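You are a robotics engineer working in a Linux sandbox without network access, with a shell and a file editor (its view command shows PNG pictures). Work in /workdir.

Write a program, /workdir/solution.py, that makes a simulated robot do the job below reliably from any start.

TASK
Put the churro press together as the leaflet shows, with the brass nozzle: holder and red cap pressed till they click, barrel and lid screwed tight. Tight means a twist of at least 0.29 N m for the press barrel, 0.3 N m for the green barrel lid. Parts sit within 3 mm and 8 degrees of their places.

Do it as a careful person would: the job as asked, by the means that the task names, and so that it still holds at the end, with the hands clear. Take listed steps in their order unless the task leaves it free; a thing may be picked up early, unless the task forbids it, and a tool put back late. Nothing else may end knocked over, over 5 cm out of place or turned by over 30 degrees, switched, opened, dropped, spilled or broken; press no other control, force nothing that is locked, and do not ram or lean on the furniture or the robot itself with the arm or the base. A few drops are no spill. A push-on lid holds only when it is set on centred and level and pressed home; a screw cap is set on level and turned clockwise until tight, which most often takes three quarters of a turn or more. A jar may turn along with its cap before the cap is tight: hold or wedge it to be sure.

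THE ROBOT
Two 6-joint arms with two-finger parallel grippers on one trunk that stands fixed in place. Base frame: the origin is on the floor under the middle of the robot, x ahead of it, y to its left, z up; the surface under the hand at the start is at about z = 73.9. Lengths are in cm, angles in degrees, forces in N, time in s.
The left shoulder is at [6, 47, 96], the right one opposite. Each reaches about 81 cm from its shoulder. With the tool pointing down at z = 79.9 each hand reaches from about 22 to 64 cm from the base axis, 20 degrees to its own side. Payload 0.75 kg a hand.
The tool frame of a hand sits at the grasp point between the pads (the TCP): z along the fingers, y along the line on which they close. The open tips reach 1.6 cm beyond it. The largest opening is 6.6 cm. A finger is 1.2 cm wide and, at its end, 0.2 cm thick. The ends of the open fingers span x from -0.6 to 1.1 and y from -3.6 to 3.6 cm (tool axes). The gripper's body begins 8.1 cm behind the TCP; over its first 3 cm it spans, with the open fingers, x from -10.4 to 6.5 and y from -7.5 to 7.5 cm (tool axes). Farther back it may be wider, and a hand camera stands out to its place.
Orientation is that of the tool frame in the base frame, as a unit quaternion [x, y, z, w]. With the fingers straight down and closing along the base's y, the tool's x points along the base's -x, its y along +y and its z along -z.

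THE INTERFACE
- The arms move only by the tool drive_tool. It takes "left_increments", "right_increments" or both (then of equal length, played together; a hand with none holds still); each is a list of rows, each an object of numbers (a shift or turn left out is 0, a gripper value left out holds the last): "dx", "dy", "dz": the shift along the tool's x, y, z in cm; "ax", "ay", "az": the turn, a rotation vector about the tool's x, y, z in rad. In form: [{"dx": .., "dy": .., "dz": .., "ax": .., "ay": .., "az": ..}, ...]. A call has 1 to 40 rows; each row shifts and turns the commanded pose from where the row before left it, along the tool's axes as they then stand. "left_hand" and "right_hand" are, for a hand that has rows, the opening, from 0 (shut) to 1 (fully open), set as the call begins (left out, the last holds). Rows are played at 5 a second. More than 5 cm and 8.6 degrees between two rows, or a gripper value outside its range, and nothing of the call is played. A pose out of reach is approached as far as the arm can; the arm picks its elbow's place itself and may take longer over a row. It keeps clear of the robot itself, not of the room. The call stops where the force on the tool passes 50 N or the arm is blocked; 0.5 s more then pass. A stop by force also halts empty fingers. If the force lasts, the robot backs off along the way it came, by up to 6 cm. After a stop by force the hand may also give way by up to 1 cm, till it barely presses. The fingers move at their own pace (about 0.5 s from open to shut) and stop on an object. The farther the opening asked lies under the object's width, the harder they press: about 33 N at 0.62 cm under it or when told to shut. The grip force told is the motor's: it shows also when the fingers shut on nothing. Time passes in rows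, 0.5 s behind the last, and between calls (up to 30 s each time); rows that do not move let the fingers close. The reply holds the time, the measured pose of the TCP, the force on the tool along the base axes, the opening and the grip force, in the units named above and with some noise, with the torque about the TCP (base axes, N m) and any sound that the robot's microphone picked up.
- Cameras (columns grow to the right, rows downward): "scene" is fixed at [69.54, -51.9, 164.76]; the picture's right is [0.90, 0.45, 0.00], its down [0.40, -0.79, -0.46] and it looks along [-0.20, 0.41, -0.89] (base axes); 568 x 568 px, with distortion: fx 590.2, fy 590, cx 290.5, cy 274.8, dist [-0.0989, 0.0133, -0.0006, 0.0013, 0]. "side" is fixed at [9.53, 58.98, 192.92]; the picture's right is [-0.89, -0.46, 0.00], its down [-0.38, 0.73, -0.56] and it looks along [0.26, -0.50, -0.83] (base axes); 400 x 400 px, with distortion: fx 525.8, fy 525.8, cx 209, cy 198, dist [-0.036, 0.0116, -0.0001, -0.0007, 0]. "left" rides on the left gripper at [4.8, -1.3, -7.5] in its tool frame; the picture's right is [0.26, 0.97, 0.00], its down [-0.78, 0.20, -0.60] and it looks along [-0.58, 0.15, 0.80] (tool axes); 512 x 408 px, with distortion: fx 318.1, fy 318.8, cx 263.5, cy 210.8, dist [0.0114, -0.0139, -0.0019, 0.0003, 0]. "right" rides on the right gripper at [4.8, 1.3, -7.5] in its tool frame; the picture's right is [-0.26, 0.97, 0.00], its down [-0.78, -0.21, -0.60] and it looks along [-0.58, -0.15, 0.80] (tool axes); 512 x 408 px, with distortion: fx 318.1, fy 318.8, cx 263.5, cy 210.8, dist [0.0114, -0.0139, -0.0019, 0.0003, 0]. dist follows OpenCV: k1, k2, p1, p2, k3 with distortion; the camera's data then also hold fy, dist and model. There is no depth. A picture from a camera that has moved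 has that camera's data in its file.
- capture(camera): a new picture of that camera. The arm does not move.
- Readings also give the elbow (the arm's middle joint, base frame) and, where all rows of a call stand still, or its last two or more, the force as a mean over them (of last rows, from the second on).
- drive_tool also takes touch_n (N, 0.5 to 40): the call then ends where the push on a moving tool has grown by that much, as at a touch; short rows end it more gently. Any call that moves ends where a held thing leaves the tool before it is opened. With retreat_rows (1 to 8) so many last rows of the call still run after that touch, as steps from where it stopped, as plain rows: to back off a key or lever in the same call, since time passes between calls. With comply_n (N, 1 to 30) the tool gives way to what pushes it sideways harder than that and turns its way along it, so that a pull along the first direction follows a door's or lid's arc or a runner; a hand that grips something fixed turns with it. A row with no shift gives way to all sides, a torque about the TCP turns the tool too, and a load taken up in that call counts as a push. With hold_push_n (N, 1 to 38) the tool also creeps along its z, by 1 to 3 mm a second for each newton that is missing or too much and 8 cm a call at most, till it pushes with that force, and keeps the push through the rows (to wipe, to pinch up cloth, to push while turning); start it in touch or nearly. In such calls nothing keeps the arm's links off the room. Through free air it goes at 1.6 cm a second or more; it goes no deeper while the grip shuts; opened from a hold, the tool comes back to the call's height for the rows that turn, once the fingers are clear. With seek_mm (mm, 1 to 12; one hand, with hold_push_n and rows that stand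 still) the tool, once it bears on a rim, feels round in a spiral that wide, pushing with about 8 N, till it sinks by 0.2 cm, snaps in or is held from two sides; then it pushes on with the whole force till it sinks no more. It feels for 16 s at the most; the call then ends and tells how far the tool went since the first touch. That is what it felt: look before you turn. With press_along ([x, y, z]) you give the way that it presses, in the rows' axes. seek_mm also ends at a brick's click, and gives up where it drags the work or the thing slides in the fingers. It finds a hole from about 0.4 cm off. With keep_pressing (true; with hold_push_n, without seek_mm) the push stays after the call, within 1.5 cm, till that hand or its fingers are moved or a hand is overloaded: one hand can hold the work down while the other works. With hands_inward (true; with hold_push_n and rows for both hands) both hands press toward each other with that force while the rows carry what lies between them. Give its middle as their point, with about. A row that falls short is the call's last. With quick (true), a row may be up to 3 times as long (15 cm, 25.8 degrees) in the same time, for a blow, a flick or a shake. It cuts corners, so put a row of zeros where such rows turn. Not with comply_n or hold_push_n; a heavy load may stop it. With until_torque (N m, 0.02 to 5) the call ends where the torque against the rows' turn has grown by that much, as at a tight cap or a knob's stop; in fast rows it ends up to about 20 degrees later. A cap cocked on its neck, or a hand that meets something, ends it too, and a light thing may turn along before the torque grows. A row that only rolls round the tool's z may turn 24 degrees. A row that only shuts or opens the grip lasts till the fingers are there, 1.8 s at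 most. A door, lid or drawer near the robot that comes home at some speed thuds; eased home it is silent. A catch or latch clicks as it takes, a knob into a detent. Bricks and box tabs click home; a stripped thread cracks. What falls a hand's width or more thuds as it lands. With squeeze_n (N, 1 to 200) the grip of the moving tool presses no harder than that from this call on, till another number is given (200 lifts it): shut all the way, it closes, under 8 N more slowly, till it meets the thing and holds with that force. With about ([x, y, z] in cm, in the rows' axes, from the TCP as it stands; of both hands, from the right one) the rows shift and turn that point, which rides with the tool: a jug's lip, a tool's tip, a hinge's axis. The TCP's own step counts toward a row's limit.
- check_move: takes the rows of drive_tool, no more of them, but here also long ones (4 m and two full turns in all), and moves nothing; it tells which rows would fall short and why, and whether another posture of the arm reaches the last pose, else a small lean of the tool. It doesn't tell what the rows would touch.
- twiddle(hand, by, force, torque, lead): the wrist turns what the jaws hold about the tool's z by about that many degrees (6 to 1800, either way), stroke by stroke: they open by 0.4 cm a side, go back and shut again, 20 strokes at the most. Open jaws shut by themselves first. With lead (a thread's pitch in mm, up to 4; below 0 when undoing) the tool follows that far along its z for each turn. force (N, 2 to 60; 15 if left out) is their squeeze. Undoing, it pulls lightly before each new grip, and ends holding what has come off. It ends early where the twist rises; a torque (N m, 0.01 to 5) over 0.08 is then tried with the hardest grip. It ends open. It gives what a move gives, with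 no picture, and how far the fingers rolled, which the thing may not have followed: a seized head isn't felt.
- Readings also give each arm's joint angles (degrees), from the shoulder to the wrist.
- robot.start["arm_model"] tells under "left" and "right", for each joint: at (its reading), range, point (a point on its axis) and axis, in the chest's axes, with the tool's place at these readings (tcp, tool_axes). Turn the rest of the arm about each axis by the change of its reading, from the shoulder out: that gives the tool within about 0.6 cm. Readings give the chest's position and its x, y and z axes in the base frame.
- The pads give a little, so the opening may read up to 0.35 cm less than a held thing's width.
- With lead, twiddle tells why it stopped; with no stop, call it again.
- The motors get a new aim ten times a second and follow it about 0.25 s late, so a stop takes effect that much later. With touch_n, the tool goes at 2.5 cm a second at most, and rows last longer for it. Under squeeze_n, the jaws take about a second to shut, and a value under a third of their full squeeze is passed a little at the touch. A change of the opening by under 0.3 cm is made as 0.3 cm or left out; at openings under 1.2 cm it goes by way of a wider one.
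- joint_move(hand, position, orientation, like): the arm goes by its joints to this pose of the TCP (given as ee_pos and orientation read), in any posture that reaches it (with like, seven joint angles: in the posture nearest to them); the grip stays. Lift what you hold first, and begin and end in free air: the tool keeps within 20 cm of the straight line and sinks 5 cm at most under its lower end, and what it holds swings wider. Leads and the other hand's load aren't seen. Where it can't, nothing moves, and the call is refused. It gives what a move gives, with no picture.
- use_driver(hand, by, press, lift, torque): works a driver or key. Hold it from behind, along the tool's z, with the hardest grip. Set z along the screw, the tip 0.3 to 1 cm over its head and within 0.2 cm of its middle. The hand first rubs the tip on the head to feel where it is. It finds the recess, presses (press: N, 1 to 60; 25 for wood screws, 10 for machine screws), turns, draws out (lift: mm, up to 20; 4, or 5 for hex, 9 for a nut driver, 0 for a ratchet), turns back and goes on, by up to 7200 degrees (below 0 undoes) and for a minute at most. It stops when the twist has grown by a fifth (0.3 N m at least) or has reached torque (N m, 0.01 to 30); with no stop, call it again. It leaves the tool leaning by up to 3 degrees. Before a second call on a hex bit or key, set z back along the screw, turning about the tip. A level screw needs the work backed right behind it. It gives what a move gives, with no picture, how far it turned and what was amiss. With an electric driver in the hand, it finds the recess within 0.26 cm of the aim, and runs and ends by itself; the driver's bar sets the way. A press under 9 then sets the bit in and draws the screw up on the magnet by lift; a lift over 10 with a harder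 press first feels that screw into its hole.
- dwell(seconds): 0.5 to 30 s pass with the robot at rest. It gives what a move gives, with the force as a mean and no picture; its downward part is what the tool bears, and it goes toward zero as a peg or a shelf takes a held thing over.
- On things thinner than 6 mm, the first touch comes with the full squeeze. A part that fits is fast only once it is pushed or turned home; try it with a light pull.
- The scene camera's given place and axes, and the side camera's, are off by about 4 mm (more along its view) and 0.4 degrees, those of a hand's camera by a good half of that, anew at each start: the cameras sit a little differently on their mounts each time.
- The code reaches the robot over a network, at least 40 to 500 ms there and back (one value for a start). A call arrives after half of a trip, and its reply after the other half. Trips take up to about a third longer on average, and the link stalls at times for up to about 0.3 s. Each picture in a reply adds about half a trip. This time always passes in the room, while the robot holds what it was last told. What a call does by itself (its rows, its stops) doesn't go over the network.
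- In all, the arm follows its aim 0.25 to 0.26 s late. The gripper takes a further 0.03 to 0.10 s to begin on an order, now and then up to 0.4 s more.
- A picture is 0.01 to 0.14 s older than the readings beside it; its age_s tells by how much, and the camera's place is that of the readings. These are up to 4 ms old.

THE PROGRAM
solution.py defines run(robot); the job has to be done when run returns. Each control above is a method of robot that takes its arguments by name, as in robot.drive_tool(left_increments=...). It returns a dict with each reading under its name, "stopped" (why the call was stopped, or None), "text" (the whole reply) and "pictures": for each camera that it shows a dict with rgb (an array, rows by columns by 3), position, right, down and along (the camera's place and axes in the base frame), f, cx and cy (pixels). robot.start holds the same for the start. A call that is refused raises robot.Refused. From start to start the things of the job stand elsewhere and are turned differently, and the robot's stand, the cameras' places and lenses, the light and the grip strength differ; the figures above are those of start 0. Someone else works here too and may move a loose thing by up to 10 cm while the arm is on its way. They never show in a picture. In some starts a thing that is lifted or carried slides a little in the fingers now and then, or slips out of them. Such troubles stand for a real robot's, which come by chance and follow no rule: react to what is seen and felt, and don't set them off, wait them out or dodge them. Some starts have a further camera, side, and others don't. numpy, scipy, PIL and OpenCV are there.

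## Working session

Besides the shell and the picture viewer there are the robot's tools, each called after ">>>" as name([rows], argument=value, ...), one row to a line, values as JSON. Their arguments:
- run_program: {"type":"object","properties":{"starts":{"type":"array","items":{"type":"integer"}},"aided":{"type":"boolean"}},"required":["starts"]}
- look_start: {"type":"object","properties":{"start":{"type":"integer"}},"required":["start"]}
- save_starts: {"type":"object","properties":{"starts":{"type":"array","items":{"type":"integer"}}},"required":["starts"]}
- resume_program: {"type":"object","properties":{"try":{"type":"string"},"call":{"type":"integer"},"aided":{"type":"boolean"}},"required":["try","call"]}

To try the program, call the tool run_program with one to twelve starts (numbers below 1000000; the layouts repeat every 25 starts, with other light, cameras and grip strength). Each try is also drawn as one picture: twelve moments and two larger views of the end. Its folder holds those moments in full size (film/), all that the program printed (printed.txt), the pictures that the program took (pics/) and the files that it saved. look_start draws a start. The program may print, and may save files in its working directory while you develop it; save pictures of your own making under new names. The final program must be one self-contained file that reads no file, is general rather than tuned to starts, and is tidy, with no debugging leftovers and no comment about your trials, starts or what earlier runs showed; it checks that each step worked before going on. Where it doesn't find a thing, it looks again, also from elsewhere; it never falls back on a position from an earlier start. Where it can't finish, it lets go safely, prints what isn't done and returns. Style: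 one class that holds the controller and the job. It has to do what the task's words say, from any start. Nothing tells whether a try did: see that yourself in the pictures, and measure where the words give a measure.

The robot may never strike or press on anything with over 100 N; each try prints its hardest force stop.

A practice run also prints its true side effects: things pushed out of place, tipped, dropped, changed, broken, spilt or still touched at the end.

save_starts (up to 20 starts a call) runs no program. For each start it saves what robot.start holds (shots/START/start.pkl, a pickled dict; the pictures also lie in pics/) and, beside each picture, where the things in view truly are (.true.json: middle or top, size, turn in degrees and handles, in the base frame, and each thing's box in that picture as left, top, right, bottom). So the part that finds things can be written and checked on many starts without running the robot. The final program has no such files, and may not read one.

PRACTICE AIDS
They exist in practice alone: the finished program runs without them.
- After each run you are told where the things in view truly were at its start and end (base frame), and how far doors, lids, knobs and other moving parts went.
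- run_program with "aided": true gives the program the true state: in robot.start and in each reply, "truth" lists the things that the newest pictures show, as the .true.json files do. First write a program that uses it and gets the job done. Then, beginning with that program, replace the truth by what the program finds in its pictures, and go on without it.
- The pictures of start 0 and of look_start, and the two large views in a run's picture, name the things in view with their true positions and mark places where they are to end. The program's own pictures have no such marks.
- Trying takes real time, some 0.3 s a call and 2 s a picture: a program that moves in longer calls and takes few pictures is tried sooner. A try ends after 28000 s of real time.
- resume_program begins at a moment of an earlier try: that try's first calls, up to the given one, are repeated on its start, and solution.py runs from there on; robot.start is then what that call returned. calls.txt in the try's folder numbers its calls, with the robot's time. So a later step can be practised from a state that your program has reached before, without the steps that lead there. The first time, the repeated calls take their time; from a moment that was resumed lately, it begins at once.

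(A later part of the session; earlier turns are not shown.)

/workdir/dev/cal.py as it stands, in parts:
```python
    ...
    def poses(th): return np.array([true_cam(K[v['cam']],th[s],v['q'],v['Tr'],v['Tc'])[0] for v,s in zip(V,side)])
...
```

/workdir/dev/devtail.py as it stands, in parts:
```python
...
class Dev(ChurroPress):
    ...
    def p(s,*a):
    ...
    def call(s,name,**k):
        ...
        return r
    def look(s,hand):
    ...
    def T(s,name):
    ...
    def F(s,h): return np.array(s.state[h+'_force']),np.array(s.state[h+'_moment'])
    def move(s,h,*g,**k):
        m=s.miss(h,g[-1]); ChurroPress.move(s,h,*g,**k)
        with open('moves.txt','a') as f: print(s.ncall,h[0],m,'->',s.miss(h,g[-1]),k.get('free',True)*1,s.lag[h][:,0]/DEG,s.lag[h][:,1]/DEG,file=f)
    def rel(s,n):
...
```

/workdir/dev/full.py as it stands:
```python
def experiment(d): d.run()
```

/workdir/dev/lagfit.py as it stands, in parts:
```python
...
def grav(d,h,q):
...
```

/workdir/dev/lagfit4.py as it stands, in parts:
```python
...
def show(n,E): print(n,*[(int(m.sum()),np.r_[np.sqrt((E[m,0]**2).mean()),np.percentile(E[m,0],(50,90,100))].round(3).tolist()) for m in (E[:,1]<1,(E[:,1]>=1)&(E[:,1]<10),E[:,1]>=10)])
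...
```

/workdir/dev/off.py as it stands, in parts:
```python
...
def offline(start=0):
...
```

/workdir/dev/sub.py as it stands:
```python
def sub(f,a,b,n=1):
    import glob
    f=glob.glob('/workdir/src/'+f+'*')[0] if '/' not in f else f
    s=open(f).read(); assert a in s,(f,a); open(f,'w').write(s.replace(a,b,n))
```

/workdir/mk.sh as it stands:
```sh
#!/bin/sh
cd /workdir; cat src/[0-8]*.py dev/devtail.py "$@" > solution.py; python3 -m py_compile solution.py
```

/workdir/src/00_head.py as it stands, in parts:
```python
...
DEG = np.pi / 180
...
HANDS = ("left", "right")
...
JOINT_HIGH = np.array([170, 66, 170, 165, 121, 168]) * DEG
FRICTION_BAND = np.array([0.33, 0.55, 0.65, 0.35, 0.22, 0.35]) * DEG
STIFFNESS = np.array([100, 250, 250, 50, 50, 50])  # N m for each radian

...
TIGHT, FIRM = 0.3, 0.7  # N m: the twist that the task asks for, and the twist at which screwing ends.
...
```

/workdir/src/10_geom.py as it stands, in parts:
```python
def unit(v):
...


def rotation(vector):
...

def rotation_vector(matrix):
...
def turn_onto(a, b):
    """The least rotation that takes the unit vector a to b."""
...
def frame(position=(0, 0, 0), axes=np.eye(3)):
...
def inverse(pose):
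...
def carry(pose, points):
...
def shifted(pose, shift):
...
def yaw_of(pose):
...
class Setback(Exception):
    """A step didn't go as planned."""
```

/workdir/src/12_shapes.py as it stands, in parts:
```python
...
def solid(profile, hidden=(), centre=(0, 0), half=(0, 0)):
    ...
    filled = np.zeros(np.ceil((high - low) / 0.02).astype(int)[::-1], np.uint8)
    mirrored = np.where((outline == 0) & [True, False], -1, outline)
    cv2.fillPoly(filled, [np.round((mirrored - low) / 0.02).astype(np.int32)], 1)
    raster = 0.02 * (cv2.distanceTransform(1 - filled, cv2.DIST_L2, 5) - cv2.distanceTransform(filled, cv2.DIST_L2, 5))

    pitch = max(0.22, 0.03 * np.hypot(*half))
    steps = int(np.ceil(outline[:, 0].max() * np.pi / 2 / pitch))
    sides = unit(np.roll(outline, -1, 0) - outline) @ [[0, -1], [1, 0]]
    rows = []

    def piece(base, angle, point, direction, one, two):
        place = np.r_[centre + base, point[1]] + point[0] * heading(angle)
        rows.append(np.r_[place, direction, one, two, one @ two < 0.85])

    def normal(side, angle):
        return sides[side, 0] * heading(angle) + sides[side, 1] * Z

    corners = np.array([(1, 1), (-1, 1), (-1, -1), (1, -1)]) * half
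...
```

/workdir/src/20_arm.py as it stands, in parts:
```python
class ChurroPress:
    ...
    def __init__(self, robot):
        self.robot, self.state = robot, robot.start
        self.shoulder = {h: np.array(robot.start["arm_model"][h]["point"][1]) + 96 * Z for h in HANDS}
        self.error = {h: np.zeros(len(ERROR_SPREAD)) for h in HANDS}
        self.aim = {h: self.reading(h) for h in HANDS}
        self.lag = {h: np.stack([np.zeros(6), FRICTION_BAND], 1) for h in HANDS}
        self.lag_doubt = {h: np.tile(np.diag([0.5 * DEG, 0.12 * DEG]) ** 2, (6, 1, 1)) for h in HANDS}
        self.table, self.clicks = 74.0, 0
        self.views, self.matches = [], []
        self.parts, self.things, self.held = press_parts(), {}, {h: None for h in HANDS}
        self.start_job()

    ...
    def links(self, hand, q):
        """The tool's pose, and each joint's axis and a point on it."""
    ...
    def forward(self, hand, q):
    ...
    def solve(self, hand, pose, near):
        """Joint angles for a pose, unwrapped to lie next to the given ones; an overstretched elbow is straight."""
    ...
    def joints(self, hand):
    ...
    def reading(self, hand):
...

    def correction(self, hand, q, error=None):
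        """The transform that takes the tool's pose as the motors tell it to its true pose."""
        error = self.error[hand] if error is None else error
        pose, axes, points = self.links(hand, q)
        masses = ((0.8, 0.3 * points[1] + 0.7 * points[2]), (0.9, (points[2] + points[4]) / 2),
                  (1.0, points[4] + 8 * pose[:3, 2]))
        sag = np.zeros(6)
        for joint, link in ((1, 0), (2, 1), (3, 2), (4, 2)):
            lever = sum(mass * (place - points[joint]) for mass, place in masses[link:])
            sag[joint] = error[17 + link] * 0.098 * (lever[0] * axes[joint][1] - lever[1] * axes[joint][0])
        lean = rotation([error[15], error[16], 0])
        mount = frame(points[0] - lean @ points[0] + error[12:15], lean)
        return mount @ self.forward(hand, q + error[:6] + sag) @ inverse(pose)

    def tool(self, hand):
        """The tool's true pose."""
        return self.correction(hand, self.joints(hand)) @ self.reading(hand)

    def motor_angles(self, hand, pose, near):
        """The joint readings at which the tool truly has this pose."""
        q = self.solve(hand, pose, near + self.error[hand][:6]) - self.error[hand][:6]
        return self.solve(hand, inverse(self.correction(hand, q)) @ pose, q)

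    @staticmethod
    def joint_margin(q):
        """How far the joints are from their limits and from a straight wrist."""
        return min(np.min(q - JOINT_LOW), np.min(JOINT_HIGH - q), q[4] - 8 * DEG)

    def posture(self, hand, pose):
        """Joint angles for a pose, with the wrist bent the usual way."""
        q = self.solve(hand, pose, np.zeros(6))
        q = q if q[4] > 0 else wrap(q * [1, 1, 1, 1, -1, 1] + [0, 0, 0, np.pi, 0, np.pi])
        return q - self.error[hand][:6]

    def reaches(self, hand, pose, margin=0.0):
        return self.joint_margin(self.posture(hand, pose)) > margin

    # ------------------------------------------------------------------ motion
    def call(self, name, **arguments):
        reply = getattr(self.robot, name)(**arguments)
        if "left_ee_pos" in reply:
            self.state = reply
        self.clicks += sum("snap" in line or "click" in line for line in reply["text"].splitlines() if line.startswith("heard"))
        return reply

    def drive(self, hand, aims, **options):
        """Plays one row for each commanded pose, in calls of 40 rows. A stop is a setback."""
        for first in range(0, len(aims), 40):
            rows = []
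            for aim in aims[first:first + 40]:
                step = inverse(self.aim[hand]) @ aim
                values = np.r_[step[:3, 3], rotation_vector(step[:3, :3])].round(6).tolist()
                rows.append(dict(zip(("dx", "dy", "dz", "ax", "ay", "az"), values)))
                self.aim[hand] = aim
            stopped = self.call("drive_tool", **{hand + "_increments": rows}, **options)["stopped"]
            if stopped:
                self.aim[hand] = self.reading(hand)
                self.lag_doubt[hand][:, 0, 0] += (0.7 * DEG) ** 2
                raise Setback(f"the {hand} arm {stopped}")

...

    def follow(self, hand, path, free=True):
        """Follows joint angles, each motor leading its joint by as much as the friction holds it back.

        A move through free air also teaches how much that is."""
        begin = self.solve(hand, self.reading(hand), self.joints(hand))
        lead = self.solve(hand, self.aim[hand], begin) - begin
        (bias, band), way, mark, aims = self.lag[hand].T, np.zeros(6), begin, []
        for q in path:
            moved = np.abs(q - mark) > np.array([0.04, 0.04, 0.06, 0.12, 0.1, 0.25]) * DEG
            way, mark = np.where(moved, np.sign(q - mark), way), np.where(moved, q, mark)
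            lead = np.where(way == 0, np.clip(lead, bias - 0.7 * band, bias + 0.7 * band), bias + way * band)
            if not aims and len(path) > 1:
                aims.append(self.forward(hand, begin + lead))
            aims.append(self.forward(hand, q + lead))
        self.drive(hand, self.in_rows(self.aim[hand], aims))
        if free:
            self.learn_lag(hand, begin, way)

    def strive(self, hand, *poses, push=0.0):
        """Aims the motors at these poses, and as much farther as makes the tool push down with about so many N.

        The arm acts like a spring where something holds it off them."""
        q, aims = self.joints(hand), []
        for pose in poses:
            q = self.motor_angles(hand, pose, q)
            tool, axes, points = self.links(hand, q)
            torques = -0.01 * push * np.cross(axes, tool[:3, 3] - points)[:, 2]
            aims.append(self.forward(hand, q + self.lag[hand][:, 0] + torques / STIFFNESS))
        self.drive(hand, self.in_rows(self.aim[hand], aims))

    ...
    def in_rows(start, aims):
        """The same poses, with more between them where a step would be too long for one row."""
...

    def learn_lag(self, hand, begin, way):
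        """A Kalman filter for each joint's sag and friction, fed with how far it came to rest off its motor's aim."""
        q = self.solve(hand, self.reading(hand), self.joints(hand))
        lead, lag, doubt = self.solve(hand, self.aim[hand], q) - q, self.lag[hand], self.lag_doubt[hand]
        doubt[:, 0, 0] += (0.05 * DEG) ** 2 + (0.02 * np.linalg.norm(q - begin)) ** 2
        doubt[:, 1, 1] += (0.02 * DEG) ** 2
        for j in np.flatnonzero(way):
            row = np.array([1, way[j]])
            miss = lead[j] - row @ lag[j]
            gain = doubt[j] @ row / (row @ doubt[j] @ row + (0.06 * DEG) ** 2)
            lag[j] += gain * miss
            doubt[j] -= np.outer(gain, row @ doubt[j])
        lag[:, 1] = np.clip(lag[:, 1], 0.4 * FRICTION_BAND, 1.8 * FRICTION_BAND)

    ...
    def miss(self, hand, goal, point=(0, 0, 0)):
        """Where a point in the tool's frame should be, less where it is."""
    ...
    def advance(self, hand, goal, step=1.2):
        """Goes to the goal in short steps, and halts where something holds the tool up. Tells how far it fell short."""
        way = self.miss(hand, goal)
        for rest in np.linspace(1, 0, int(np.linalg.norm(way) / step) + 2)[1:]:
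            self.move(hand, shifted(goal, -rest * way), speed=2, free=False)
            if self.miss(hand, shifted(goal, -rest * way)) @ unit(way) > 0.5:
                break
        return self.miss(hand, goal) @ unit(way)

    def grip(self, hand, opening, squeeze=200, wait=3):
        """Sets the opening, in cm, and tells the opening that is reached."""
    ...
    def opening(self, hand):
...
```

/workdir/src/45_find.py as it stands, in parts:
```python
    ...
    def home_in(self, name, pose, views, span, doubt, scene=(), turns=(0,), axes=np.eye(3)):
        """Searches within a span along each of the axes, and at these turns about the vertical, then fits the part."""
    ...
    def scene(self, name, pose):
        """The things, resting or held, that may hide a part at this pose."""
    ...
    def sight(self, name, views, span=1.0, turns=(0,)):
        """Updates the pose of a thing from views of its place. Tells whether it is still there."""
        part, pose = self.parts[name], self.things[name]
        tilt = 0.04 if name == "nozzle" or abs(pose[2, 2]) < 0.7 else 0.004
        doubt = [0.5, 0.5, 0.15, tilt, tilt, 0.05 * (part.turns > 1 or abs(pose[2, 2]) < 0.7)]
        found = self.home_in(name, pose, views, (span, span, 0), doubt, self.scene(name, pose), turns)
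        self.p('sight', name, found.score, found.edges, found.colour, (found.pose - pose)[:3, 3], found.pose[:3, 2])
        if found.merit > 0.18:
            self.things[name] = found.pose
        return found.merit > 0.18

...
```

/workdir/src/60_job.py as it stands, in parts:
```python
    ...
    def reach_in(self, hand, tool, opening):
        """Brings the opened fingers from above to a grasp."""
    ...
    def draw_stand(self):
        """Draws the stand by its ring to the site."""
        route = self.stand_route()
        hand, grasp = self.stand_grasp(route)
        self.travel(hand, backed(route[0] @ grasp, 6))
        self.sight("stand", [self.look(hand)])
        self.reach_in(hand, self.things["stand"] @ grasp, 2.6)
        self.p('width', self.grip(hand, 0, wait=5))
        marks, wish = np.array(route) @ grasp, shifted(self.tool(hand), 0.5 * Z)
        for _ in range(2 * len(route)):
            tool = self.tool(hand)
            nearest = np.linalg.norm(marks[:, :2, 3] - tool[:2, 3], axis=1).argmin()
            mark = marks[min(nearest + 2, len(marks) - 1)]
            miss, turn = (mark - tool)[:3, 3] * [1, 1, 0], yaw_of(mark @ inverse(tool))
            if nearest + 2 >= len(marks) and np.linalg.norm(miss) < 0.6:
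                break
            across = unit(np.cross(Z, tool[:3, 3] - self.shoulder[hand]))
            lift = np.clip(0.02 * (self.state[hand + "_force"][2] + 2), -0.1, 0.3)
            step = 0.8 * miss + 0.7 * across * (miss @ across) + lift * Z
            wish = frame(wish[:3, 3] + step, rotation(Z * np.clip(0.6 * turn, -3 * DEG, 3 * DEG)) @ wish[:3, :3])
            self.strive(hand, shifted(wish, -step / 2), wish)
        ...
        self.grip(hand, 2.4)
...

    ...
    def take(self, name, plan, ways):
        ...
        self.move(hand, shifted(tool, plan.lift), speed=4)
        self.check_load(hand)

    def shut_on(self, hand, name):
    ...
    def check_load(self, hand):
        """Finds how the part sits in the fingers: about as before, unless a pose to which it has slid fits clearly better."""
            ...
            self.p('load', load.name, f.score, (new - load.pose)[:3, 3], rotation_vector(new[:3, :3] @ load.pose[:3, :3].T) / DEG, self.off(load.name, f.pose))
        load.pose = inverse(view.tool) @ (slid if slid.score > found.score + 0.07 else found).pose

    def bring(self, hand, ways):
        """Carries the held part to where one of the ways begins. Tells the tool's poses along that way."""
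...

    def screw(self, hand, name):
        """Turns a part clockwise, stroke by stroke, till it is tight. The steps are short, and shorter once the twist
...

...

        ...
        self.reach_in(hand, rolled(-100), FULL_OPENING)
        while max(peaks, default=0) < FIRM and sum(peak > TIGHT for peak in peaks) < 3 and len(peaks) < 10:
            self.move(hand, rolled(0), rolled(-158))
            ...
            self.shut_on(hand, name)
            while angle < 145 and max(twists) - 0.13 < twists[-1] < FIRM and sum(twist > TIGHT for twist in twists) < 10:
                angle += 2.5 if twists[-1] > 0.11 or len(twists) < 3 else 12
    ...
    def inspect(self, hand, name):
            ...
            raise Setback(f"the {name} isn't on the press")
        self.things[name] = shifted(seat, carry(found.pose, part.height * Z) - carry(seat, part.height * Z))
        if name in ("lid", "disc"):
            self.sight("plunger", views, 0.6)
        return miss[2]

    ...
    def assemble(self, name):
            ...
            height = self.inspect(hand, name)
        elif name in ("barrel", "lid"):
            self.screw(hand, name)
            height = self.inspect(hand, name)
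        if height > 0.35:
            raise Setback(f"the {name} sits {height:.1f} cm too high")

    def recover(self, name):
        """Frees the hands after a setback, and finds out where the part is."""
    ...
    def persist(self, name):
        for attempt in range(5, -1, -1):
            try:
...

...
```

```bash
cd /workdir && python3 - 032_start4 032_start5 <<'E'
import sys
exec(open('/workdir/dev/lagfit4.py').read().split("show('old'")[0])
def simple(ga,gb,g=(0,-.145,-.1,-.8,-.9,0),B=(.3,.7,.38,.1,.12,.35)):
    E=[]; B=np.array(B)
    for rows in S:
        b=np.zeros(6); band=B.copy()
        for r in rows:
            e=(r.L-r.g*g-b-r.w*band)*(r.w!=0)
            if r.n>42: E.append((np.linalg.norm(r.J[:3]@e),np.abs(r.dq).max()))
            b+=ga*e; band=np.clip(band+gb*e*r.w,.4*B,2*B)
        if ga==.3 and gb==.1: print(b,band)
    return np.array(E)
for ga,gb in ((.2,.05),(.3,.1),(.4,.1),(.4,.2),(.5,.15)): show((ga,gb),simple(ga,gb))
E
```

```text
(0.2, 0.05) (44, [0.154, 0.126, 0.203, 0.446]) (33, [0.223, 0.176, 0.33, 0.501]) (49, [0.197, 0.169, 0.282, 0.495])
[-0.21  0.15  0.09 -0.06 -0.12 -0.03] [0.29 0.79 0.37 0.12 0.17 0.39]
[-0.05  0.1  -0.45 -0.01  0.25 -0.07] [0.28 0.71 0.33 0.1  0.05 0.35]
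[-0.07  0.33 -0.12  0.01  0.   -0.04] [0.25 0.67 0.39 0.04 0.15 0.4 ]
[-0.06 -0.17 -0.2   0.01  0.36 -0.04] [0.34 0.75 0.46 0.15 0.15 0.36]
(0.3, 0.1) (44, [0.147, 0.124, 0.197, 0.374]) (33, [0.231, 0.167, 0.353, 0.522]) (49, [0.202, 0.166, 0.3, 0.49])
(0.4, 0.1) (44, [0.147, 0.131, 0.206, 0.346]) (33, [0.23, 0.149, 0.347, 0.519]) (49, [0.205, 0.17, 0.305, 0.482])
(0.4, 0.2) (44, [0.153, 0.13, 0.208, 0.355]) (33, [0.238, 0.159, 0.372, 0.492]) (49, [0.216, 0.178, 0.328, 0.492])
(0.5, 0.15) (44, [0.151, 0.128, 0.209, 0.362]) (33, [0.237, 0.157, 0.349, 0.502]) (49, [0.217, 0.186, 0.319, 0.488])
```

```bash
cd /workdir && python3 - <<'E'
exec(open('dev/sub.py').read())
def between(f,a,b,new):
    import glob
    f=glob.glob('/workdir/src/'+f+'*')[0]; s=open(f).read(); i=s.index(a); j=s.index(b,i) if b else len(s); open(f,'w').write(s[:i]+new+s[j:])
open('dev/sub.py','a').write('''
def between(f,a,b,new):
    import glob
    f=glob.glob('/workdir/src/'+f+'*')[0]; s=open(f).read(); i=s.index(a); j=s.index(b,i) if b else len(s); open(f,'w').write(s[:i]+new+s[j:])
''')
sub('00',"FRICTION_BAND = np.array([0.33, 0.55, 0.65, 0.35, 0.22, 0.35]) * DEG\n","FRICTION_BAND = np.array([0.3, 0.7, 0.4, 0.13, 0.14, 0.35]) * DEG\nDROOP = np.array([0, 0.145, 0.1, 0.8, 0.9, 0]) * DEG  # for each N m of the arm's weight\n")
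between('20',"        self.aim = {h: self.reading(h) for h in HANDS}","        self.table, self.clicks",'''        self.aim = {h: frame(self.reading(h)[:3, 3] + 0.8 * Z, turn_onto(self.reading(h)[:3, 2], -Z) @ self.reading(h)[:3, :3])
                    for h in HANDS}
        self.bias, self.band = {h: np.zeros(6) for h in HANDS}, {h: FRICTION_BAND for h in HANDS}
''')
between('20',"    def correction(","    def tool(",'''    def weight_torques(self, hand, q):
        """The torque, in N m, that the arm's own weight puts on each joint."""
        pose, axes, points = self.links(hand, q)
        places = np.array([0.3 * points[1] + 0.7 * points[2], (points[2] + points[4]) / 2, points[4] + 8 * pose[:3, 2]])
        masses = np.triu([[0.8, 0.9, 1.0]] * 4)[[3, 0, 1, 2, 2, 3]]
        levers = masses @ places - masses.sum(1)[:, None] * points
        return 0.098 * (levers[:, 0] * axes[:, 1] - levers[:, 1] * axes[:, 0])

    def correction(self, hand, q, error=None):
        """The transform that takes the tool's pose as the motors tell it to its true pose."""
        error = self.error[hand] if error is None else error
        sag = error[[17, 17, 18, 19, 19, 19]] * self.weight_torques(hand, q)
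        lean = rotation([error[15], error[16], 0])
        mount = frame(self.shoulder[hand] - lean @ self.shoulder[hand] + error[12:15], lean)
        return mount @ self.forward(hand, q + error[:6] + sag) @ inverse(self.forward(hand, q))

''')
sub('20',"                self.lag_doubt[hand][:, 0, 0] += (0.7 * DEG) ** 2\n","")
between('20',"    def follow(","    def strive(",'''    def holding_lead(self, hand, q):
        """How far each motor has to lead its joint just to bear the arm."""
        return self.bias[hand] - DROOP * self.weight_torques(hand, q)

    def lead(self, hand):
        """The joint angles, and how far the motors lead them."""
        q = self.solve(hand, self.reading(hand), self.joints(hand))
        return q, self.solve(hand, self.aim[hand], q) - q

    def follow(self, hand, path, free=True):
        """Follows joint angles, each motor leading its joint by as much as weight and friction hold it back.

        A move through free air also teaches how much that is."""
        (begin, lead), band = self.lead(hand), self.band[hand]
        way, mark, aims = np.zeros(6), begin, []
        for q in path:
            moved, bias = np.abs(q - mark) > np.array([0.04, 0.04, 0.06, 0.12, 0.1, 0.25]) * DEG, self.holding_lead(hand, q)
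            way, mark = np.where(moved, np.sign(q - mark), way), np.where(moved, q, mark)
            lead = np.where(way == 0, np.clip(lead, bias - 0.7 * band, bias + 0.7 * band), bias + way * band)
            if not aims and len(path) > 1:
                aims.append(self.forward(hand, begin + lead))
            aims.append(self.forward(hand, q + lead))
        self.drive(hand, self.in_rows(self.aim[hand], aims))
        if free:
            surprise = (self.lead(hand)[1] - lead) * np.abs(way)
            self.bias[hand] += 0.4 * surprise
            self.band[hand] = np.clip(band + 0.12 * way * surprise, 0.4 * FRICTION_BAND, 2 * FRICTION_BAND)

''')
sub('20',"q + self.lag[hand][:, 0] + torques","q + self.holding_lead(hand, q) + torques")
between('20',"    def learn_lag(","    def move(","")
between('20',"            self.move(hand, shifted(goal, -rest * way), speed=2, free=False)","        return self.miss(hand, goal) @ unit(way)",'''            stop = shifted(goal, -rest * way)
            self.move(hand, stop, speed=2, free=False)
            if 0.4 < self.miss(hand, stop) @ unit(way) < 0.9:
                self.move(hand, shifted(stop, 0.4 * unit(way)), speed=2, free=False)
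            if self.miss(hand, stop) @ unit(way) > 0.5:
                break
''')
sub('20','''        reply = getattr(self.robot, name)(**arguments)
''','''        try:
            reply = getattr(self.robot, name)(**arguments)
        except self.robot.Refused as refusal:
            raise Setback(f"the robot refused a call: {refusal}") from None
''')
between('20',"            rows = []\n","            if stopped:",'''            poses = [self.aim[hand], *aims[first:first + 40]]
            steps = [inverse(a) @ b for a, b in zip(poses, poses[1:])]
            rows = [dict(zip(("dx", "dy", "dz", "ax", "ay", "az"), np.r_[s[:3, 3], rotation_vector(s[:3, :3])].round(6).tolist()))
                    for s in steps]
            stopped = self.call("drive_tool", **{hand + "_increments": rows}, **options)["stopped"]
            self.aim[hand] = self.reading(hand) if stopped else poses[-1]
''')
sub('20',"                self.aim[hand] = self.reading(hand)\n                raise","                raise")
sub('dev/devtail.py',"s.lag[h][:,0]/DEG,s.lag[h][:,1]/DEG","s.bias[h]/DEG,s.band[h]/DEG")
sub('45','''        if found.merit > 0.18:
            self.things[name] = found.pose
        return found.merit > 0.18''','''        there = found.score > 0.35 and found.colour > 0.12
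        if there:
            self.things[name] = found.pose
        return there''')
sub('60','''        self.things[name] = shifted(seat, carry(found.pose, part.height * Z) - carry(seat, part.height * Z))
''','''        self.things[name] = shifted(seat, (carry(found.pose, part.height * Z) - carry(seat, part.height * Z)) * [1, 1, miss[2] > 0.35])
''')
sub('60','''        self.sight("stand", [self.look(hand)])
        self.reach_in(hand, self.things["stand"] @ grasp, 2.6)
        self.p('width', self.grip(hand, 0, wait=5))
''','''        if not self.sight("stand", [self.look(hand)]):
            raise Setback("the stand isn't where it was")
        self.reach_in(hand, self.things["stand"] @ grasp, 2.6)
        if not 0.8 < self.grip(hand, 0, wait=5) < 1.7:
            raise Setback("the stand isn't gripped")
        self.p('width', self.opening(hand))
''')
sub('60',"while max(peaks, default=0) < FIRM and","while max(peaks, default=0) < FIRM - 0.15 and")
sub('60',"while angle < 145 and max(twists) - 0.13 < twists[-1] < FIRM and sum(twist > TIGHT for twist in twists) < 10:",
"while angle < 145 and not self.stroke_ends(np.array(twists)):")
sub('60',"    def screw(self",'''    @staticmethod
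    def stroke_ends(twists):
        """Whether the twists so far show that the part is firm, that the fingers slip, or that the press turns along."""
        slips = twists.max() > TIGHT and twists[-1] < twists.max() - 0.13
        return twists[-1] > FIRM or slips or (twists > 1.5 * TIGHT).sum() >= 4 or (twists > TIGHT).sum() >= 10

    def screw(self''')
sub('60','''        self.check_load(hand)
        return [pose''','''        view = self.check_load(hand)
        f = self.home_in("stand", self.things["stand"], [view], (0.6, 0.6, 0), [.5, .5, .15, .004, .004, .05], self.scene("stand", self.things["stand"]))  # dev
        self.p('standcheck', f.score, f.count, f.colour, (f.pose - self.things["stand"])[:3, 3])
        return [pose''')
sub('60','''else found).pose
''','''else found).pose
        return view
''')
sub('60','''        if name in ("lid", "disc"):
''','''        if name in ("barrel", "lid"):
            stand = self.things["stand"]
            self.sight("stand", views, 0.6, np.arange(-45, 11, 3) * DEG)
            self.p('standturn', yaw_of(stand) / DEG, yaw_of(self.things["stand"]) / DEG, self.T('stand')[1] / DEG + 90)
            self.things["stand"] = frame(stand[:3, 3], rotation(Z * yaw_of(self.things["stand"])))
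        if name in ("lid", "disc"):
''')
sub('60',"range(5, -1, -1)","range(3, -1, -1)")
E
python3 - <<'E'
exec(open('/workdir/dev/lagfit.py').read().split('for run in')[0])
d=offline(); q=np.array([.3,.2,1.2,.4,1,.3]); print(grav(d,'left',q),d.weight_torques('left',q))
E
./mk.sh dev/full.py
```

```text
[ 0.    7.57  4.72 -0.25  0.5   0.  ] [ 0.    7.57  4.72 -0.25  0.5   0.  ]
```

>>> run_program(starts=[0,2,3,4,6,7,8,9,13,16], aided=true)

```text
start 0: the program ran to its end; ended at 148 s after 59 calls; force stops 0; side effects: cp stand is still touched; picture: runs/033_start0/film.png
truly, at the start (base frame, cm): green press stand middle [51.1, -4.9, 78.3], turned -89.0 degrees; drip pan middle [51.0, 27.7, 75.9], turned -87.0 degrees; brass star nozzle middle [55.9, 10.4, 76.9], turned -100.0 degrees; red seal ring middle [42.8, 22.1, 75.0], turned -87.0 degrees; plunger middle [61.0, -28.7, 81.4], turned -77.0 degrees; wooden palm disc middle [57.3, -38.7, 75.3], turned -110.0 degrees; nozzle holder middle [47.0, -19.6, 76.2], turned -86.0 degrees; press barrel middle [57.9, -18.9, 80.3], turned -86.0 degrees; green barrel lid middle [47.6, -28.6, 75.6], turned -86.0 degrees; red end cap middle [39.5, -36.3, 74.7], turned -8.0 degrees; plain steel nozzle middle [47.1, 14.1, 77.1], turned -87.0 degrees; nozzle tray middle [49.7, 20.8, 76.2], turned -87.0 degrees; plunger tray middle [53.1, -28.7, 74.5], turned -86.0 degrees; red napkin middle [62.8, -56.5, 76.4], its own corners [[54.2, -50.7, 74.0], [55.4, -61.0, 74.0], [63.2, -66.1, 71.8], [73.3, -48.4, 74.0]], 29% lying open
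truly, at the end (base frame, cm): green press stand middle [46.8, -3.8, 78.3], turned -91.0 degrees; drip pan middle [51.0, 27.7, 75.9], turned -87.0 degrees; brass star nozzle middle [55.9, 10.4, 76.9], turned -100.0 degrees; red seal ring middle [42.8, 22.1, 75.0], turned -87.0 degrees; plunger middle [61.0, -28.7, 81.4], turned -77.0 degrees; wooden palm disc middle [57.3, -38.7, 75.3], turned -110.0 degrees; nozzle holder middle [47.0, -19.6, 76.2], turned -86.0 degrees; press barrel middle [57.9, -18.9, 80.3], turned -86.0 degrees; green barrel lid middle [47.6, -28.6, 75.6], turned -86.0 degrees; red end cap middle [39.5, -36.3, 74.7], turned -8.0 degrees; plain steel nozzle middle [47.1, 14.1, 77.1], turned -87.0 degrees; plunger tray middle [53.1, -28.7, 74.5], turned -86.0 degrees; nozzle tray middle [49.7, 20.8, 76.2], turned -87.0 degrees; churro press leaflet middle [77.1, -9.9, 87.2], turned -90.0 degrees; small teal t-shirt middle [57.9, 47.0, 77.7], its own corners (two of the hem, then the upper outer ends) [[51.3, 46.5, 74.5], [56.0, 47.1, 74.5], [61.7, 38.3, 75.2], [52.8, 51.8, 74.4]], the middle of its top edge [67.1, 45.3, 74.5], 18% lying open; white washing tub middle [57.8, 46.3, 76.4], turned -87.0 degrees
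Not done: pan, holder, nozzle, seal, barrel, plunger, lid, disc, cap; the right arm stopped in row 2 (right hand): the arm was blocked (hand on something outside); the commanded pose is now the measured one.

start 2: the program ran to its end; ended at 1360 s after 846 calls; force stops 0; side effects: none; picture: runs/033_start2/film.png
truly, at the start (base frame, cm): green press stand middle [41.2, 2.3, 77.6], turned -82.0 degrees; drip pan middle [53.5, 35.3, 75.3], turned -88.0 degrees; brass star nozzle middle [60.3, 18.0, 76.3], turned 53.0 degrees; red seal ring middle [45.2, 29.9, 74.3], turned -88.0 degrees; plunger middle [61.3, -18.6, 80.7], turned 125.0 degrees; wooden palm disc middle [59.8, -29.6, 74.7], turned -88.0 degrees; nozzle holder middle [48.1, -11.7, 75.6], turned -88.0 degrees; press barrel middle [59.1, -11.3, 79.6], turned -88.0 degrees; green barrel lid middle [47.2, -23.7, 74.9], turned -110.0 degrees; red end cap middle [42.0, -33.7, 74.1], turned -155.0 degrees; plunger tray middle [53.9, -21.0, 73.9], turned -88.0 degrees; plain steel nozzle middle [49.3, 21.8, 76.4], turned -88.0 degrees; nozzle tray middle [52.0, 28.4, 75.6], turned -88.0 degrees
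truly, at the end (base frame, cm): green press stand middle [31.5, -2.7, 77.6], turned -91.0 degrees; drip pan middle [27.7, -2.7, 76.3], turned -91.0 degrees; brass star nozzle middle [30.4, -2.7, 82.0], turned -24.0 degrees; red seal ring middle [30.4, -2.7, 83.9], turned -61.0 degrees; plunger middle [30.5, -2.7, 91.2], turned 162.0 degrees; wooden palm disc middle [30.6, -2.7, 96.3], turned -47.0 degrees; nozzle holder middle [30.5, -2.7, 81.8], turned -93.0 degrees; press barrel middle [30.5, -2.7, 88.0], turned 175.0 degrees; green barrel lid middle [30.5, -2.7, 93.6], turned -93.0 degrees; red end cap middle [30.5, -2.7, 98.0], turned -13.0 degrees; plain steel nozzle middle [49.3, 21.8, 76.4], turned -88.0 degrees; nozzle tray middle [52.0, 28.5, 75.6], turned -88.0 degrees; plunger tray middle [53.9, -21.0, 73.9], turned -88.0 degrees
truly, parts that move: front door latch bolt slides from 0 (shut) to 13 (open) mm: -0 at the start, -0 to -0 on the way, -0 at the end
Trying again, since the right arm stopped in row 1 (right hand): the held thing left the tool; the commanded pose is now the measured one.

start 3: the program ran to its end; ended at 1838 s after 1070 calls; force stops 0; side effects: none; picture: runs/033_start3/film.png
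truly, at the start (base frame, cm): green press stand middle [55.1, -0.7, 78.6], turned 78.0 degrees; drip pan middle [56.9, 30.0, 76.3], turned -93.0 degrees; brass star nozzle middle [59.7, 16.5, 77.4], turned -93.0 degrees; red seal ring middle [48.2, 25.2, 75.3], turned -93.0 degrees; plunger middle [57.6, -22.3, 81.7], turned 91.0 degrees; wooden palm disc middle [55.3, -35.6, 75.7], turned 62.0 degrees; nozzle holder middle [45.1, -15.8, 76.6], turned -111.0 degrees; press barrel middle [57.9, -15.1, 77.8], turned -32.0 degrees; green barrel lid middle [47.1, -28.2, 75.9], turned 4.0 degrees; red end cap middle [38.8, -30.4, 75.1], turned -123.0 degrees; plunger tray middle [52.7, -26.2, 74.9], turned -92.0 degrees; plain steel nozzle middle [51.7, 16.9, 77.4], turned -93.0 degrees; nozzle tray middle [55.0, 23.2, 76.6], turned -93.0 degrees; red napkin middle [60.4, -55.0, 76.8], its own corners [[52.3, -48.3, 74.3], [52.6, -58.8, 74.3], [59.8, -64.6, 72.1], [71.7, -47.9, 74.4]], 29% lying open
truly, at the end (base frame, cm): green press stand middle [29.5, -1.8, 78.6], turned 85.0 degrees; drip pan middle [33.4, -2.0, 77.3], turned 85.0 degrees; brass star nozzle middle [30.5, -1.9, 83.0], turned 107.0 degrees; red seal ring middle [30.6, -2.0, 84.9], turned -80.0 degrees; plunger middle [30.5, -1.9, 92.2], turned 134.0 degrees; wooden palm disc middle [30.5, -1.9, 97.3], turned 86.0 degrees; nozzle holder middle [30.5, -1.9, 82.8], turned -96.0 degrees; press barrel middle [30.5, -1.9, 89.0], turned 141.0 degrees; green barrel lid middle [30.5, -1.9, 94.6], turned 24.0 degrees; red end cap middle [30.5, -1.9, 99.0], turned -83.0 degrees; plunger tray middle [52.7, -26.2, 74.9], turned -92.0 degrees; plain steel nozzle middle [51.7, 16.9, 77.4], turned -93.0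 degrees; nozzle tray middle [55.0, 23.2, 76.6], turned -93.0 degrees
Trying again, since the seal isn't gripped.
Trying again, since the plunger doesn't go in.

start 4: the program ran to its end; ended at 1309 s after 838 calls; force stops 0; side effects: none; picture: runs/033_start4/film.png
truly, at the start (base frame, cm): green press stand middle [47.6, 0.3, 77.7], turned -95.0 degrees; drip pan middle [53.9, 31.6, 75.4], turned -94.0 degrees; brass star nozzle middle [52.5, 24.0, 76.3], turned 173.0 degrees; red seal ring middle [45.1, 27.1, 74.4], turned -94.0 degrees; plunger middle [56.1, -25.9, 80.8], turned 32.0 degrees; wooden palm disc middle [47.9, -31.5, 74.8], turned 179.0 degrees; nozzle holder middle [43.1, -12.6, 75.7], turned -131.0 degrees; press barrel middle [54.4, -15.4, 79.7], turned -94.0 degrees; green barrel lid middle [44.8, -23.0, 75.0], turned -35.0 degrees; red end cap middle [42.0, -34.7, 74.8], turned 75.0 degrees; plain steel nozzle middle [48.3, 18.7, 76.5], turned -94.0 degrees; nozzle tray middle [51.8, 24.9, 75.7], turned -94.0 degrees; plunger tray middle [48.2, -24.4, 74.0], turned -94.0 degrees
truly, at the end (base frame, cm): green press stand middle [30.4, -2.5, 77.7], turned -86.0 degrees; drip pan middle [26.6, -2.9, 76.4], turned -86.0 degrees; brass star nozzle middle [29.4, -2.6, 82.1], turned 162.0 degrees; red seal ring middle [29.4, -2.6, 84.0], turned 119.0 degrees; plunger middle [29.5, -2.6, 91.3], turned 67.0 degrees; wooden palm disc middle [29.5, -2.6, 96.4], turned -133.0 degrees; nozzle holder middle [29.4, -2.6, 81.9], turned -87.0 degrees; press barrel middle [29.4, -2.6, 88.1], turned 175.0 degrees; green barrel lid middle [29.5, -2.6, 93.7], turned -6.0 degrees; red end cap middle [29.5, -2.6, 98.1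], turned 122.0 degrees; plain steel nozzle middle [48.3, 18.7, 76.5], turned -94.0 degrees; plunger tray middle [48.2, -24.4, 74.0], turned -94.0 degrees; nozzle tray middle [51.8, 24.9, 75.7], turned -94.0 degrees; red napkin middle [55.0, -53.4, 75.9], its own corners [[47.1, -46.5, 73.5], [47.1, -57.0, 73.5], [54.2, -63.0, 71.2], [66.5, -46.7, 73.5]], 29% lying open
truly, parts that move: front door knob turns from 0 (shut) to 55 (open) degrees: -0 at the start, -0 to -0 on the way, -0 at the end; front door latch bolt slides from 0 (shut) to 13 (open) mm: -0 at the start, -0 to -0 on the way, -0 at the end
Trying again, since the right arm stopped in row 1 (right hand): the held thing left the tool; the commanded pose is now the measured one.

start 6: the program ran to its end; ended at 144 s after 60 calls; force stops 0; side effects: cp stand is still touched; picture: runs/033_start6/film.png
truly, at the start (base frame, cm): green press stand middle [52.4, -1.2, 79.2], turned -95.0 degrees; drip pan middle [52.4, 30.1, 76.8], turned -87.0 degrees; brass star nozzle middle [58.1, 22.0, 77.8], turned -45.0 degrees; red seal ring middle [44.2, 24.5, 75.9], turned -87.0 degrees; plunger middle [57.9, -26.1, 82.3], turned -87.0 degrees; wooden palm disc middle [56.3, -35.6, 76.2], turned 76.0 degrees; nozzle holder middle [48.2, -17.6, 77.1], turned -10.0 degrees; press barrel middle [57.4, -17.1, 81.2], turned -87.0 degrees; green barrel lid middle [46.9, -26.7, 76.5], turned -87.0 degrees; red end cap middle [39.8, -36.2, 75.6], turned -123.0 degrees; plunger tray middle [52.4, -26.9, 75.4], turned -87.0 degrees; plain steel nozzle middle [48.4, 16.5, 78.0], turned -87.0 degrees; nozzle tray middle [51.1, 23.2, 77.1], turned -87.0 degrees; churro press leaflet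 middle [75.0, -5.3, 88.1], turned -87.0 degrees
truly, at the end (base frame, cm): green press stand middle [50.3, -1.9, 79.2], turned -96.0 degrees; drip pan middle [52.4, 30.1, 76.8], turned -87.0 degrees; brass star nozzle middle [58.1, 22.0, 77.8], turned -45.0 degrees; red seal ring middle [44.2, 24.5, 75.9], turned -87.0 degrees; plunger middle [57.9, -26.1, 82.3], turned -87.0 degrees; wooden palm disc middle [56.3, -35.6, 76.2], turned 76.0 degrees; nozzle holder middle [48.2, -17.6, 77.1], turned -10.0 degrees; press barrel middle [57.4, -17.1, 81.2], turned -87.0 degrees; green barrel lid middle [46.9, -26.7, 76.5], turned -87.0 degrees; red end cap middle [39.8, -36.2, 75.6], turned -123.0 degrees; plain steel nozzle middle [48.4, 16.5, 78.0], turned -87.0 degrees; churro press leaflet middle [75.0, -5.3, 88.1], turned -87.0 degrees; plunger tray middle [52.4, -26.9, 75.4], turned -87.0 degrees; nozzle tray middle [51.1, 23.2, 77.1], turned -87.0 degrees; small teal t-shirt middle [57.7, 48.8, 78.6], its own corners (two of the hem, then the upper outer ends) [[51.1, 48.2, 75.3], [55.7, 48.8, 75.3], [61.5, 40.1, 76.1], [52.6, 53.5, 75.3]], the middle of its top edge [66.9, 47.1, 75.4], 18% lying open; white washing tub middle [57.6, 48.0, 77.3], turned -87.0 degrees
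Not done: pan, holder, nozzle, seal, barrel, plunger, lid, disc, cap; the right arm stopped in row 2 (right hand): the arm was blocked; the commanded pose is now the measured one.

start 7: the program ran to its end; ended at 1486 s after 922 calls; force stops 0; side effects: none; picture: runs/033_start7/film.png
truly, at the start (base frame, cm): green press stand middle [50.0, 10.4, 78.6], turned -92.0 degrees; drip pan middle [49.5, 41.6, 76.2], turned -176.0 degrees; brass star nozzle middle [52.5, 29.6, 77.4], turned -87.0 degrees; red seal ring middle [39.7, 44.1, 75.3], turned 52.0 degrees; plunger middle [54.1, -13.7, 81.7], turned -88.0 degrees; wooden palm disc middle [50.3, -24.8, 75.6], turned -157.0 degrees; nozzle holder middle [42.8, -5.1, 76.5], turned -88.0 degrees; press barrel middle [53.7, -4.7, 80.6], turned -88.0 degrees; green barrel lid middle [44.2, -14.4, 75.9], turned -178.0 degrees; red end cap middle [39.5, -21.2, 75.6], turned 176.0 degrees; plain steel nozzle middle [44.5, 29.2, 77.4], turned -87.0 degrees; plunger tray middle [48.6, -14.4, 74.8], turned -88.0 degrees; nozzle tray middle [47.1, 35.9, 76.5], turned -87.0 degrees
truly, at the end (base frame, cm): green press stand middle [31.3, -0.1, 78.6], turned -88.0 degrees; drip pan middle [27.5, -0.2, 77.2], turned -88.0 degrees; brass star nozzle middle [30.3, -0.2, 83.0], turned -131.0 degrees; red seal ring middle [30.3, -0.2, 84.9], turned 51.0 degrees; plunger middle [30.3, -0.1, 92.2], turned -41.0 degrees; wooden palm disc middle [30.3, 0.0, 97.3], turned -101.0 degrees; nozzle holder middle [30.3, -0.1, 82.7], turned -89.0 degrees; press barrel middle [30.3, -0.1, 88.9], turned 178.0 degrees; green barrel lid middle [30.3, -0.1, 94.6], turned 178.0 degrees; red end cap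 middle [30.3, 0.0, 99.1], turned 172.0 degrees; plain steel nozzle middle [44.5, 29.2, 77.4], turned -87.0 degrees; nozzle tray middle [47.1, 35.9, 76.5], turned -87.0 degrees; plunger tray middle [52.7, -17.9, 74.8], turned -73.0 degrees
truly, parts that move: front door knob turns from 0 (shut) to 55 (open) degrees: -0 at the start, -0 to -0 on the way, -0 at the end; front door latch bolt slides from 0 (shut) to 13 (open) mm: -0 at the start, -0 to -0 on the way, -0 at the end
Trying again, since the holder isn't where it was.
Trying again, since the barrel isn't where it was.
Trying again, since the plunger isn't where it was.
Trying again, since the lid isn't where it was.
Trying again, since the disc isn't where it was.
Trying again, since the cap isn't where it was.
Trying again, since the right arm can't reach [ 30.4   0.2 106.2].
Trying again, since the right arm can't reach [ 30.4   0.2 106.2].
Not done: cap; the right arm can't reach [ 30.4   0.2 106.2].

start 8: the program ran to its end; ended at 672 s after 336 calls; force stops 0; side effects: none; picture: runs/033_start8/film.png
truly, at the start (base frame, cm): green press stand middle [47.8, 3.8, 79.0], turned 73.0 degrees; drip pan middle [59.1, 34.1, 76.7], turned -96.0 degrees; brass star nozzle middle [61.6, 25.1, 77.7], turned 113.0 degrees; red seal ring middle [50.1, 30.0, 75.7], turned -96.0 degrees; plunger middle [59.2, -21.9, 82.1], turned -95.0 degrees; wooden palm disc middle [54.3, -30.1, 76.1], turned -131.0 degrees; nozzle holder middle [49.0, -12.0, 77.0], turned -95.0 degrees; press barrel middle [60.9, -13.7, 78.2], turned -143.0 degrees; green barrel lid middle [49.8, -20.9, 76.3], turned -104.0 degrees; red end cap middle [40.1, -21.8, 75.5], turned 115.0 degrees; plunger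 tray middle [53.7, -21.9, 75.3], turned -95.0 degrees; plain steel nozzle middle [53.0, 21.4, 77.8], turned -96.0 degrees
truly, at the end (base frame, cm): green press stand middle [28.5, -2.9, 79.0], turned 88.0 degrees; drip pan middle [32.3, -3.0, 77.7], turned 89.0 degrees; brass star nozzle middle [29.6, -3.0, 83.5], turned 68.0 degrees; red seal ring middle [29.6, -3.0, 85.4], turned 97.0 degrees; plunger middle [59.2, -22.1, 82.1], turned -94.0 degrees; wooden palm disc middle [54.4, -30.3, 76.1], turned -130.0 degrees; nozzle holder middle [29.5, -3.0, 83.2], turned -93.0 degrees; press barrel middle [60.8, -13.9, 78.2], turned -151.0 degrees; green barrel lid middle [49.8, -21.2, 76.3], turned -103.0 degrees; red end cap middle [40.1, -21.8, 75.5], turned 115.0 degrees; plunger tray middle [53.7, -22.2, 75.3], turned -94.0 degrees; churro press leaflet middle [82.4, 2.5, 88.0], turned -96.0 degrees; red napkin middle [60.2, -51.0, 77.2], its own corners [[52.4, -44.0, 74.8], [52.3, -54.4, 74.8], [59.3, -60.5, 72.5], [71.7, -44.3, 74.8]], 29% lying open; plain steel nozzle middle [53.0, 21.4, 77.8], turned -96.0 degrees; nozzle tray middle [56.7, 27.6, 77.0], turned -96.0 degrees
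Trying again, since no hand can take the barrel.
Trying again, since no hand can take the barrel.
Trying again, since no hand can take the barrel.
Not done: barrel, plunger, lid, disc, cap; no hand can take the barrel.

start 9: the program ran to its end; ended at 498 s after 229 calls; force stops 4, the hardest at 50 N; side effects: cp pan is still touched; picture: runs/033_start9/film.png
truly, at the start (base frame, cm): green press stand middle [53.8, -4.7, 78.1], turned -85.0 degrees; drip pan middle [54.2, 26.0, 75.8], turned -88.0 degrees; brass star nozzle middle [43.4, 26.8, 76.7], turned -34.0 degrees; red seal ring middle [45.9, 20.6, 74.8], turned -88.0 degrees; plunger middle [57.6, -30.6, 81.2], turned -140.0 degrees; wooden palm disc middle [57.2, -42.6, 75.2], turned -1.0 degrees; nozzle holder middle [48.1, -22.4, 76.1], turned -87.0 degrees; press barrel middle [59.1, -21.9, 80.1], turned -87.0 degrees; green barrel lid middle [48.6, -31.4, 75.4], turned -87.0 degrees; red end cap middle [50.8, -37.7, 75.2], turned 154.0 degrees; plain steel nozzle middle [49.9, 12.5, 76.9], turned -88.0 degrees; nozzle tray middle [52.7, 19.1, 76.1], turned -88.0 degrees; plunger tray middle [54.1, -31.6, 74.4], turned -87.0 degrees
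truly, at the end (base frame, cm): green press stand middle [27.2, 5.8, 78.1], turned -87.0 degrees; drip pan middle [28.8, 6.2, 84.0], turned -92.0 degrees; brass star nozzle middle [43.4, 26.8, 76.7], turned -34.0 degrees; red seal ring middle [45.9, 20.6, 74.8], turned -88.0 degrees; plunger middle [57.6, -30.6, 81.2], turned -140.0 degrees; wooden palm disc middle [57.2, -42.6, 75.2], turned -1.0 degrees; nozzle holder middle [48.1, -22.4, 76.1], turned -87.0 degrees; press barrel middle [59.1, -21.9, 80.1], turned -87.0 degrees; green barrel lid middle [48.6, -31.4, 75.4], turned -87.0 degrees; red end cap middle [50.8, -37.7, 75.2], turned 154.0 degrees; plain steel nozzle middle [49.9, 12.5, 76.9], turned -88.0 degrees; nozzle tray middle [52.7, 19.1, 76.1], turned -88.0 degrees; plunger tray middle [54.1, -31.6, 74.4], turned -87.0 degrees
Trying again, since the left arm stopped in row 36 (left hand): the force on the tool passed its limit at 50 N (the readings are from after the stop); the commanded pose is now the measured one.
Trying again, since the left arm stopped in row 40 (left hand): the force on the tool passed its limit at 50 N (the readings are from after the stop); the commanded pose is now the measured one.
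Trying again, since the left arm stopped in row 40 (left hand): the force on the tool passed its limit at 50 N (the readings are from after the stop); the commanded pose is now the measured one.
Not done: pan, holder, nozzle, seal, barrel, plunger, lid, disc, cap; the left arm stopped in row 40 (left hand): the force on the tool passed its limit at 50 N (the readings are from after the stop); the commanded pose is now the measured one.

start 13: the program ran to its end; ended at 595 s after 285 calls; force stops 0; side effects: none; picture: runs/033_start13/film.png
truly, at the start (base frame, cm): green press stand middle [45.8, 3.5, 78.2], turned -103.0 degrees; drip pan middle [59.1, 31.5, 75.9], turned 0.0 degrees; brass star nozzle middle [58.9, 20.9, 77.0], turned -90.0 degrees; red seal ring middle [47.9, 37.0, 74.9], turned 19.0 degrees; plunger middle [63.3, -22.3, 81.3], turned 106.0 degrees; wooden palm disc middle [62.8, -31.9, 75.3], turned 147.0 degrees; nozzle holder middle [49.1, -13.6, 76.2], turned -89.0 degrees; press barrel middle [61.9, -13.9, 77.5], turned 147.0 degrees; green barrel lid middle [49.5, -25.1, 75.5], turned -26.0 degrees; red end cap middle [41.1, -17.7, 74.7], turned -30.0 degrees; plain steel nozzle middle [50.9, 20.9, 77.0], turned -90.0 degrees; plunger tray middle [54.9, -22.9, 74.5], turned -89.0 degrees; nozzle tray middle [53.9, 27.4, 76.2], turned -90.0 degrees
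truly, at the end (base frame, cm): green press stand middle [29.5, -2.6, 78.2], turned -91.0 degrees; drip pan middle [25.7, -2.5, 76.9], turned -92.0 degrees; brass star nozzle middle [28.5, -2.6, 82.7], turned 179.0 degrees; red seal ring middle [28.5, -2.6, 84.6], turned 60.0 degrees; plunger middle [63.3, -22.3, 81.3], turned 106.0 degrees; wooden palm disc middle [62.8, -31.9, 75.3], turned 147.0 degrees; nozzle holder middle [28.5, -2.5, 82.4], turned -91.0 degrees; press barrel middle [61.7, -14.4, 77.4], turned -127.0 degrees; green barrel lid middle [49.5, -25.1, 75.5], turned -26.0 degrees; red end cap middle [41.1, -17.7, 74.7], turned -30.0 degrees; plunger tray middle [54.9, -23.0, 74.5], turned -89.0 degrees; churro press leaflet middle [81.4, 1.5, 87.2], turned -93.0 degrees; red napkin middle [62.8, -50.6, 76.4], its own corners [[54.5, -44.3, 74.0], [55.2, -54.7, 74.0], [62.7, -60.2, 71.7], [73.8, -43.0, 74.0]], 29% lying open; plain steel nozzle middle [51.0, 20.9, 77.0], turned -90.0 degrees; nozzle tray middle [54.0, 27.4, 76.2], turned -90.0 degrees
Trying again, since no hand can take the barrel.
Trying again, since no hand can take the barrel.
Trying again, since no hand can take the barrel.
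Not done: barrel, plunger, lid, disc, cap; no hand can take the barrel.

start 16: the program ran to its end; ended at 155 s after 63 calls; force stops 0; side effects: cp stand is still touched; picture: runs/033_start16/film.png
truly, at the start (base frame, cm): green press stand middle [56.4, -1.5, 77.5], turned -85.0 degrees; drip pan middle [57.9, 30.3, 75.1], turned -90.0 degrees; brass star nozzle middle [60.0, 22.4, 76.1], turned -89.0 degrees; red seal ring middle [49.4, 25.2, 74.2], turned -90.0 degrees; plunger middle [64.0, -24.5, 80.6], turned -125.0 degrees; wooden palm disc middle [62.5, -32.1, 74.5], turned -104.0 degrees; nozzle holder middle [50.8, -17.1, 75.4], turned -91.0 degrees; press barrel middle [61.8, -17.2, 79.5], turned -91.0 degrees; green barrel lid middle [52.1, -26.7, 74.8], turned -125.0 degrees; red end cap middle [46.7, -33.8, 74.5], turned 109.0 degrees; plain steel nozzle middle [53.3, 17.0, 76.3], turned -90.0 degrees; nozzle tray middle [56.3, 23.5, 75.4], turned -90.0 degrees; plunger tray middle [56.2, -26.7, 73.7], turned -91.0 degrees
truly, at the end (base frame, cm): green press stand middle [55.8, -2.4, 77.5], turned -90.0 degrees; drip pan middle [57.9, 30.3, 75.1], turned -90.0 degrees; brass star nozzle middle [60.0, 22.4, 76.1], turned -89.0 degrees; red seal ring middle [49.4, 25.2, 74.2], turned -90.0 degrees; plunger middle [64.0, -24.5, 80.6], turned -125.0 degrees; wooden palm disc middle [62.5, -32.1, 74.5], turned -104.0 degrees; nozzle holder middle [50.8, -17.1, 75.4], turned -91.0 degrees; press barrel middle [61.8, -17.2, 79.5], turned -91.0 degrees; green barrel lid middle [52.1, -26.7, 74.8], turned -125.0 degrees; red end cap middle [46.7, -33.8, 74.5], turned 109.0 degrees; plain steel nozzle middle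 [53.3, 17.0, 76.3], turned -90.0 degrees; churro press leaflet middle [80.1, -5.6, 86.4], turned -92.0 degrees; plunger tray middle [56.2, -26.7, 73.7], turned -91.0 degrees; nozzle tray middle [56.3, 23.5, 75.4], turned -90.0 degrees
Not done: pan, holder, nozzle, seal, barrel, plunger, lid, disc, cap; the right arm stopped in row 2 (right hand): the arm was blocked; the commanded pose is now the measured one.
```

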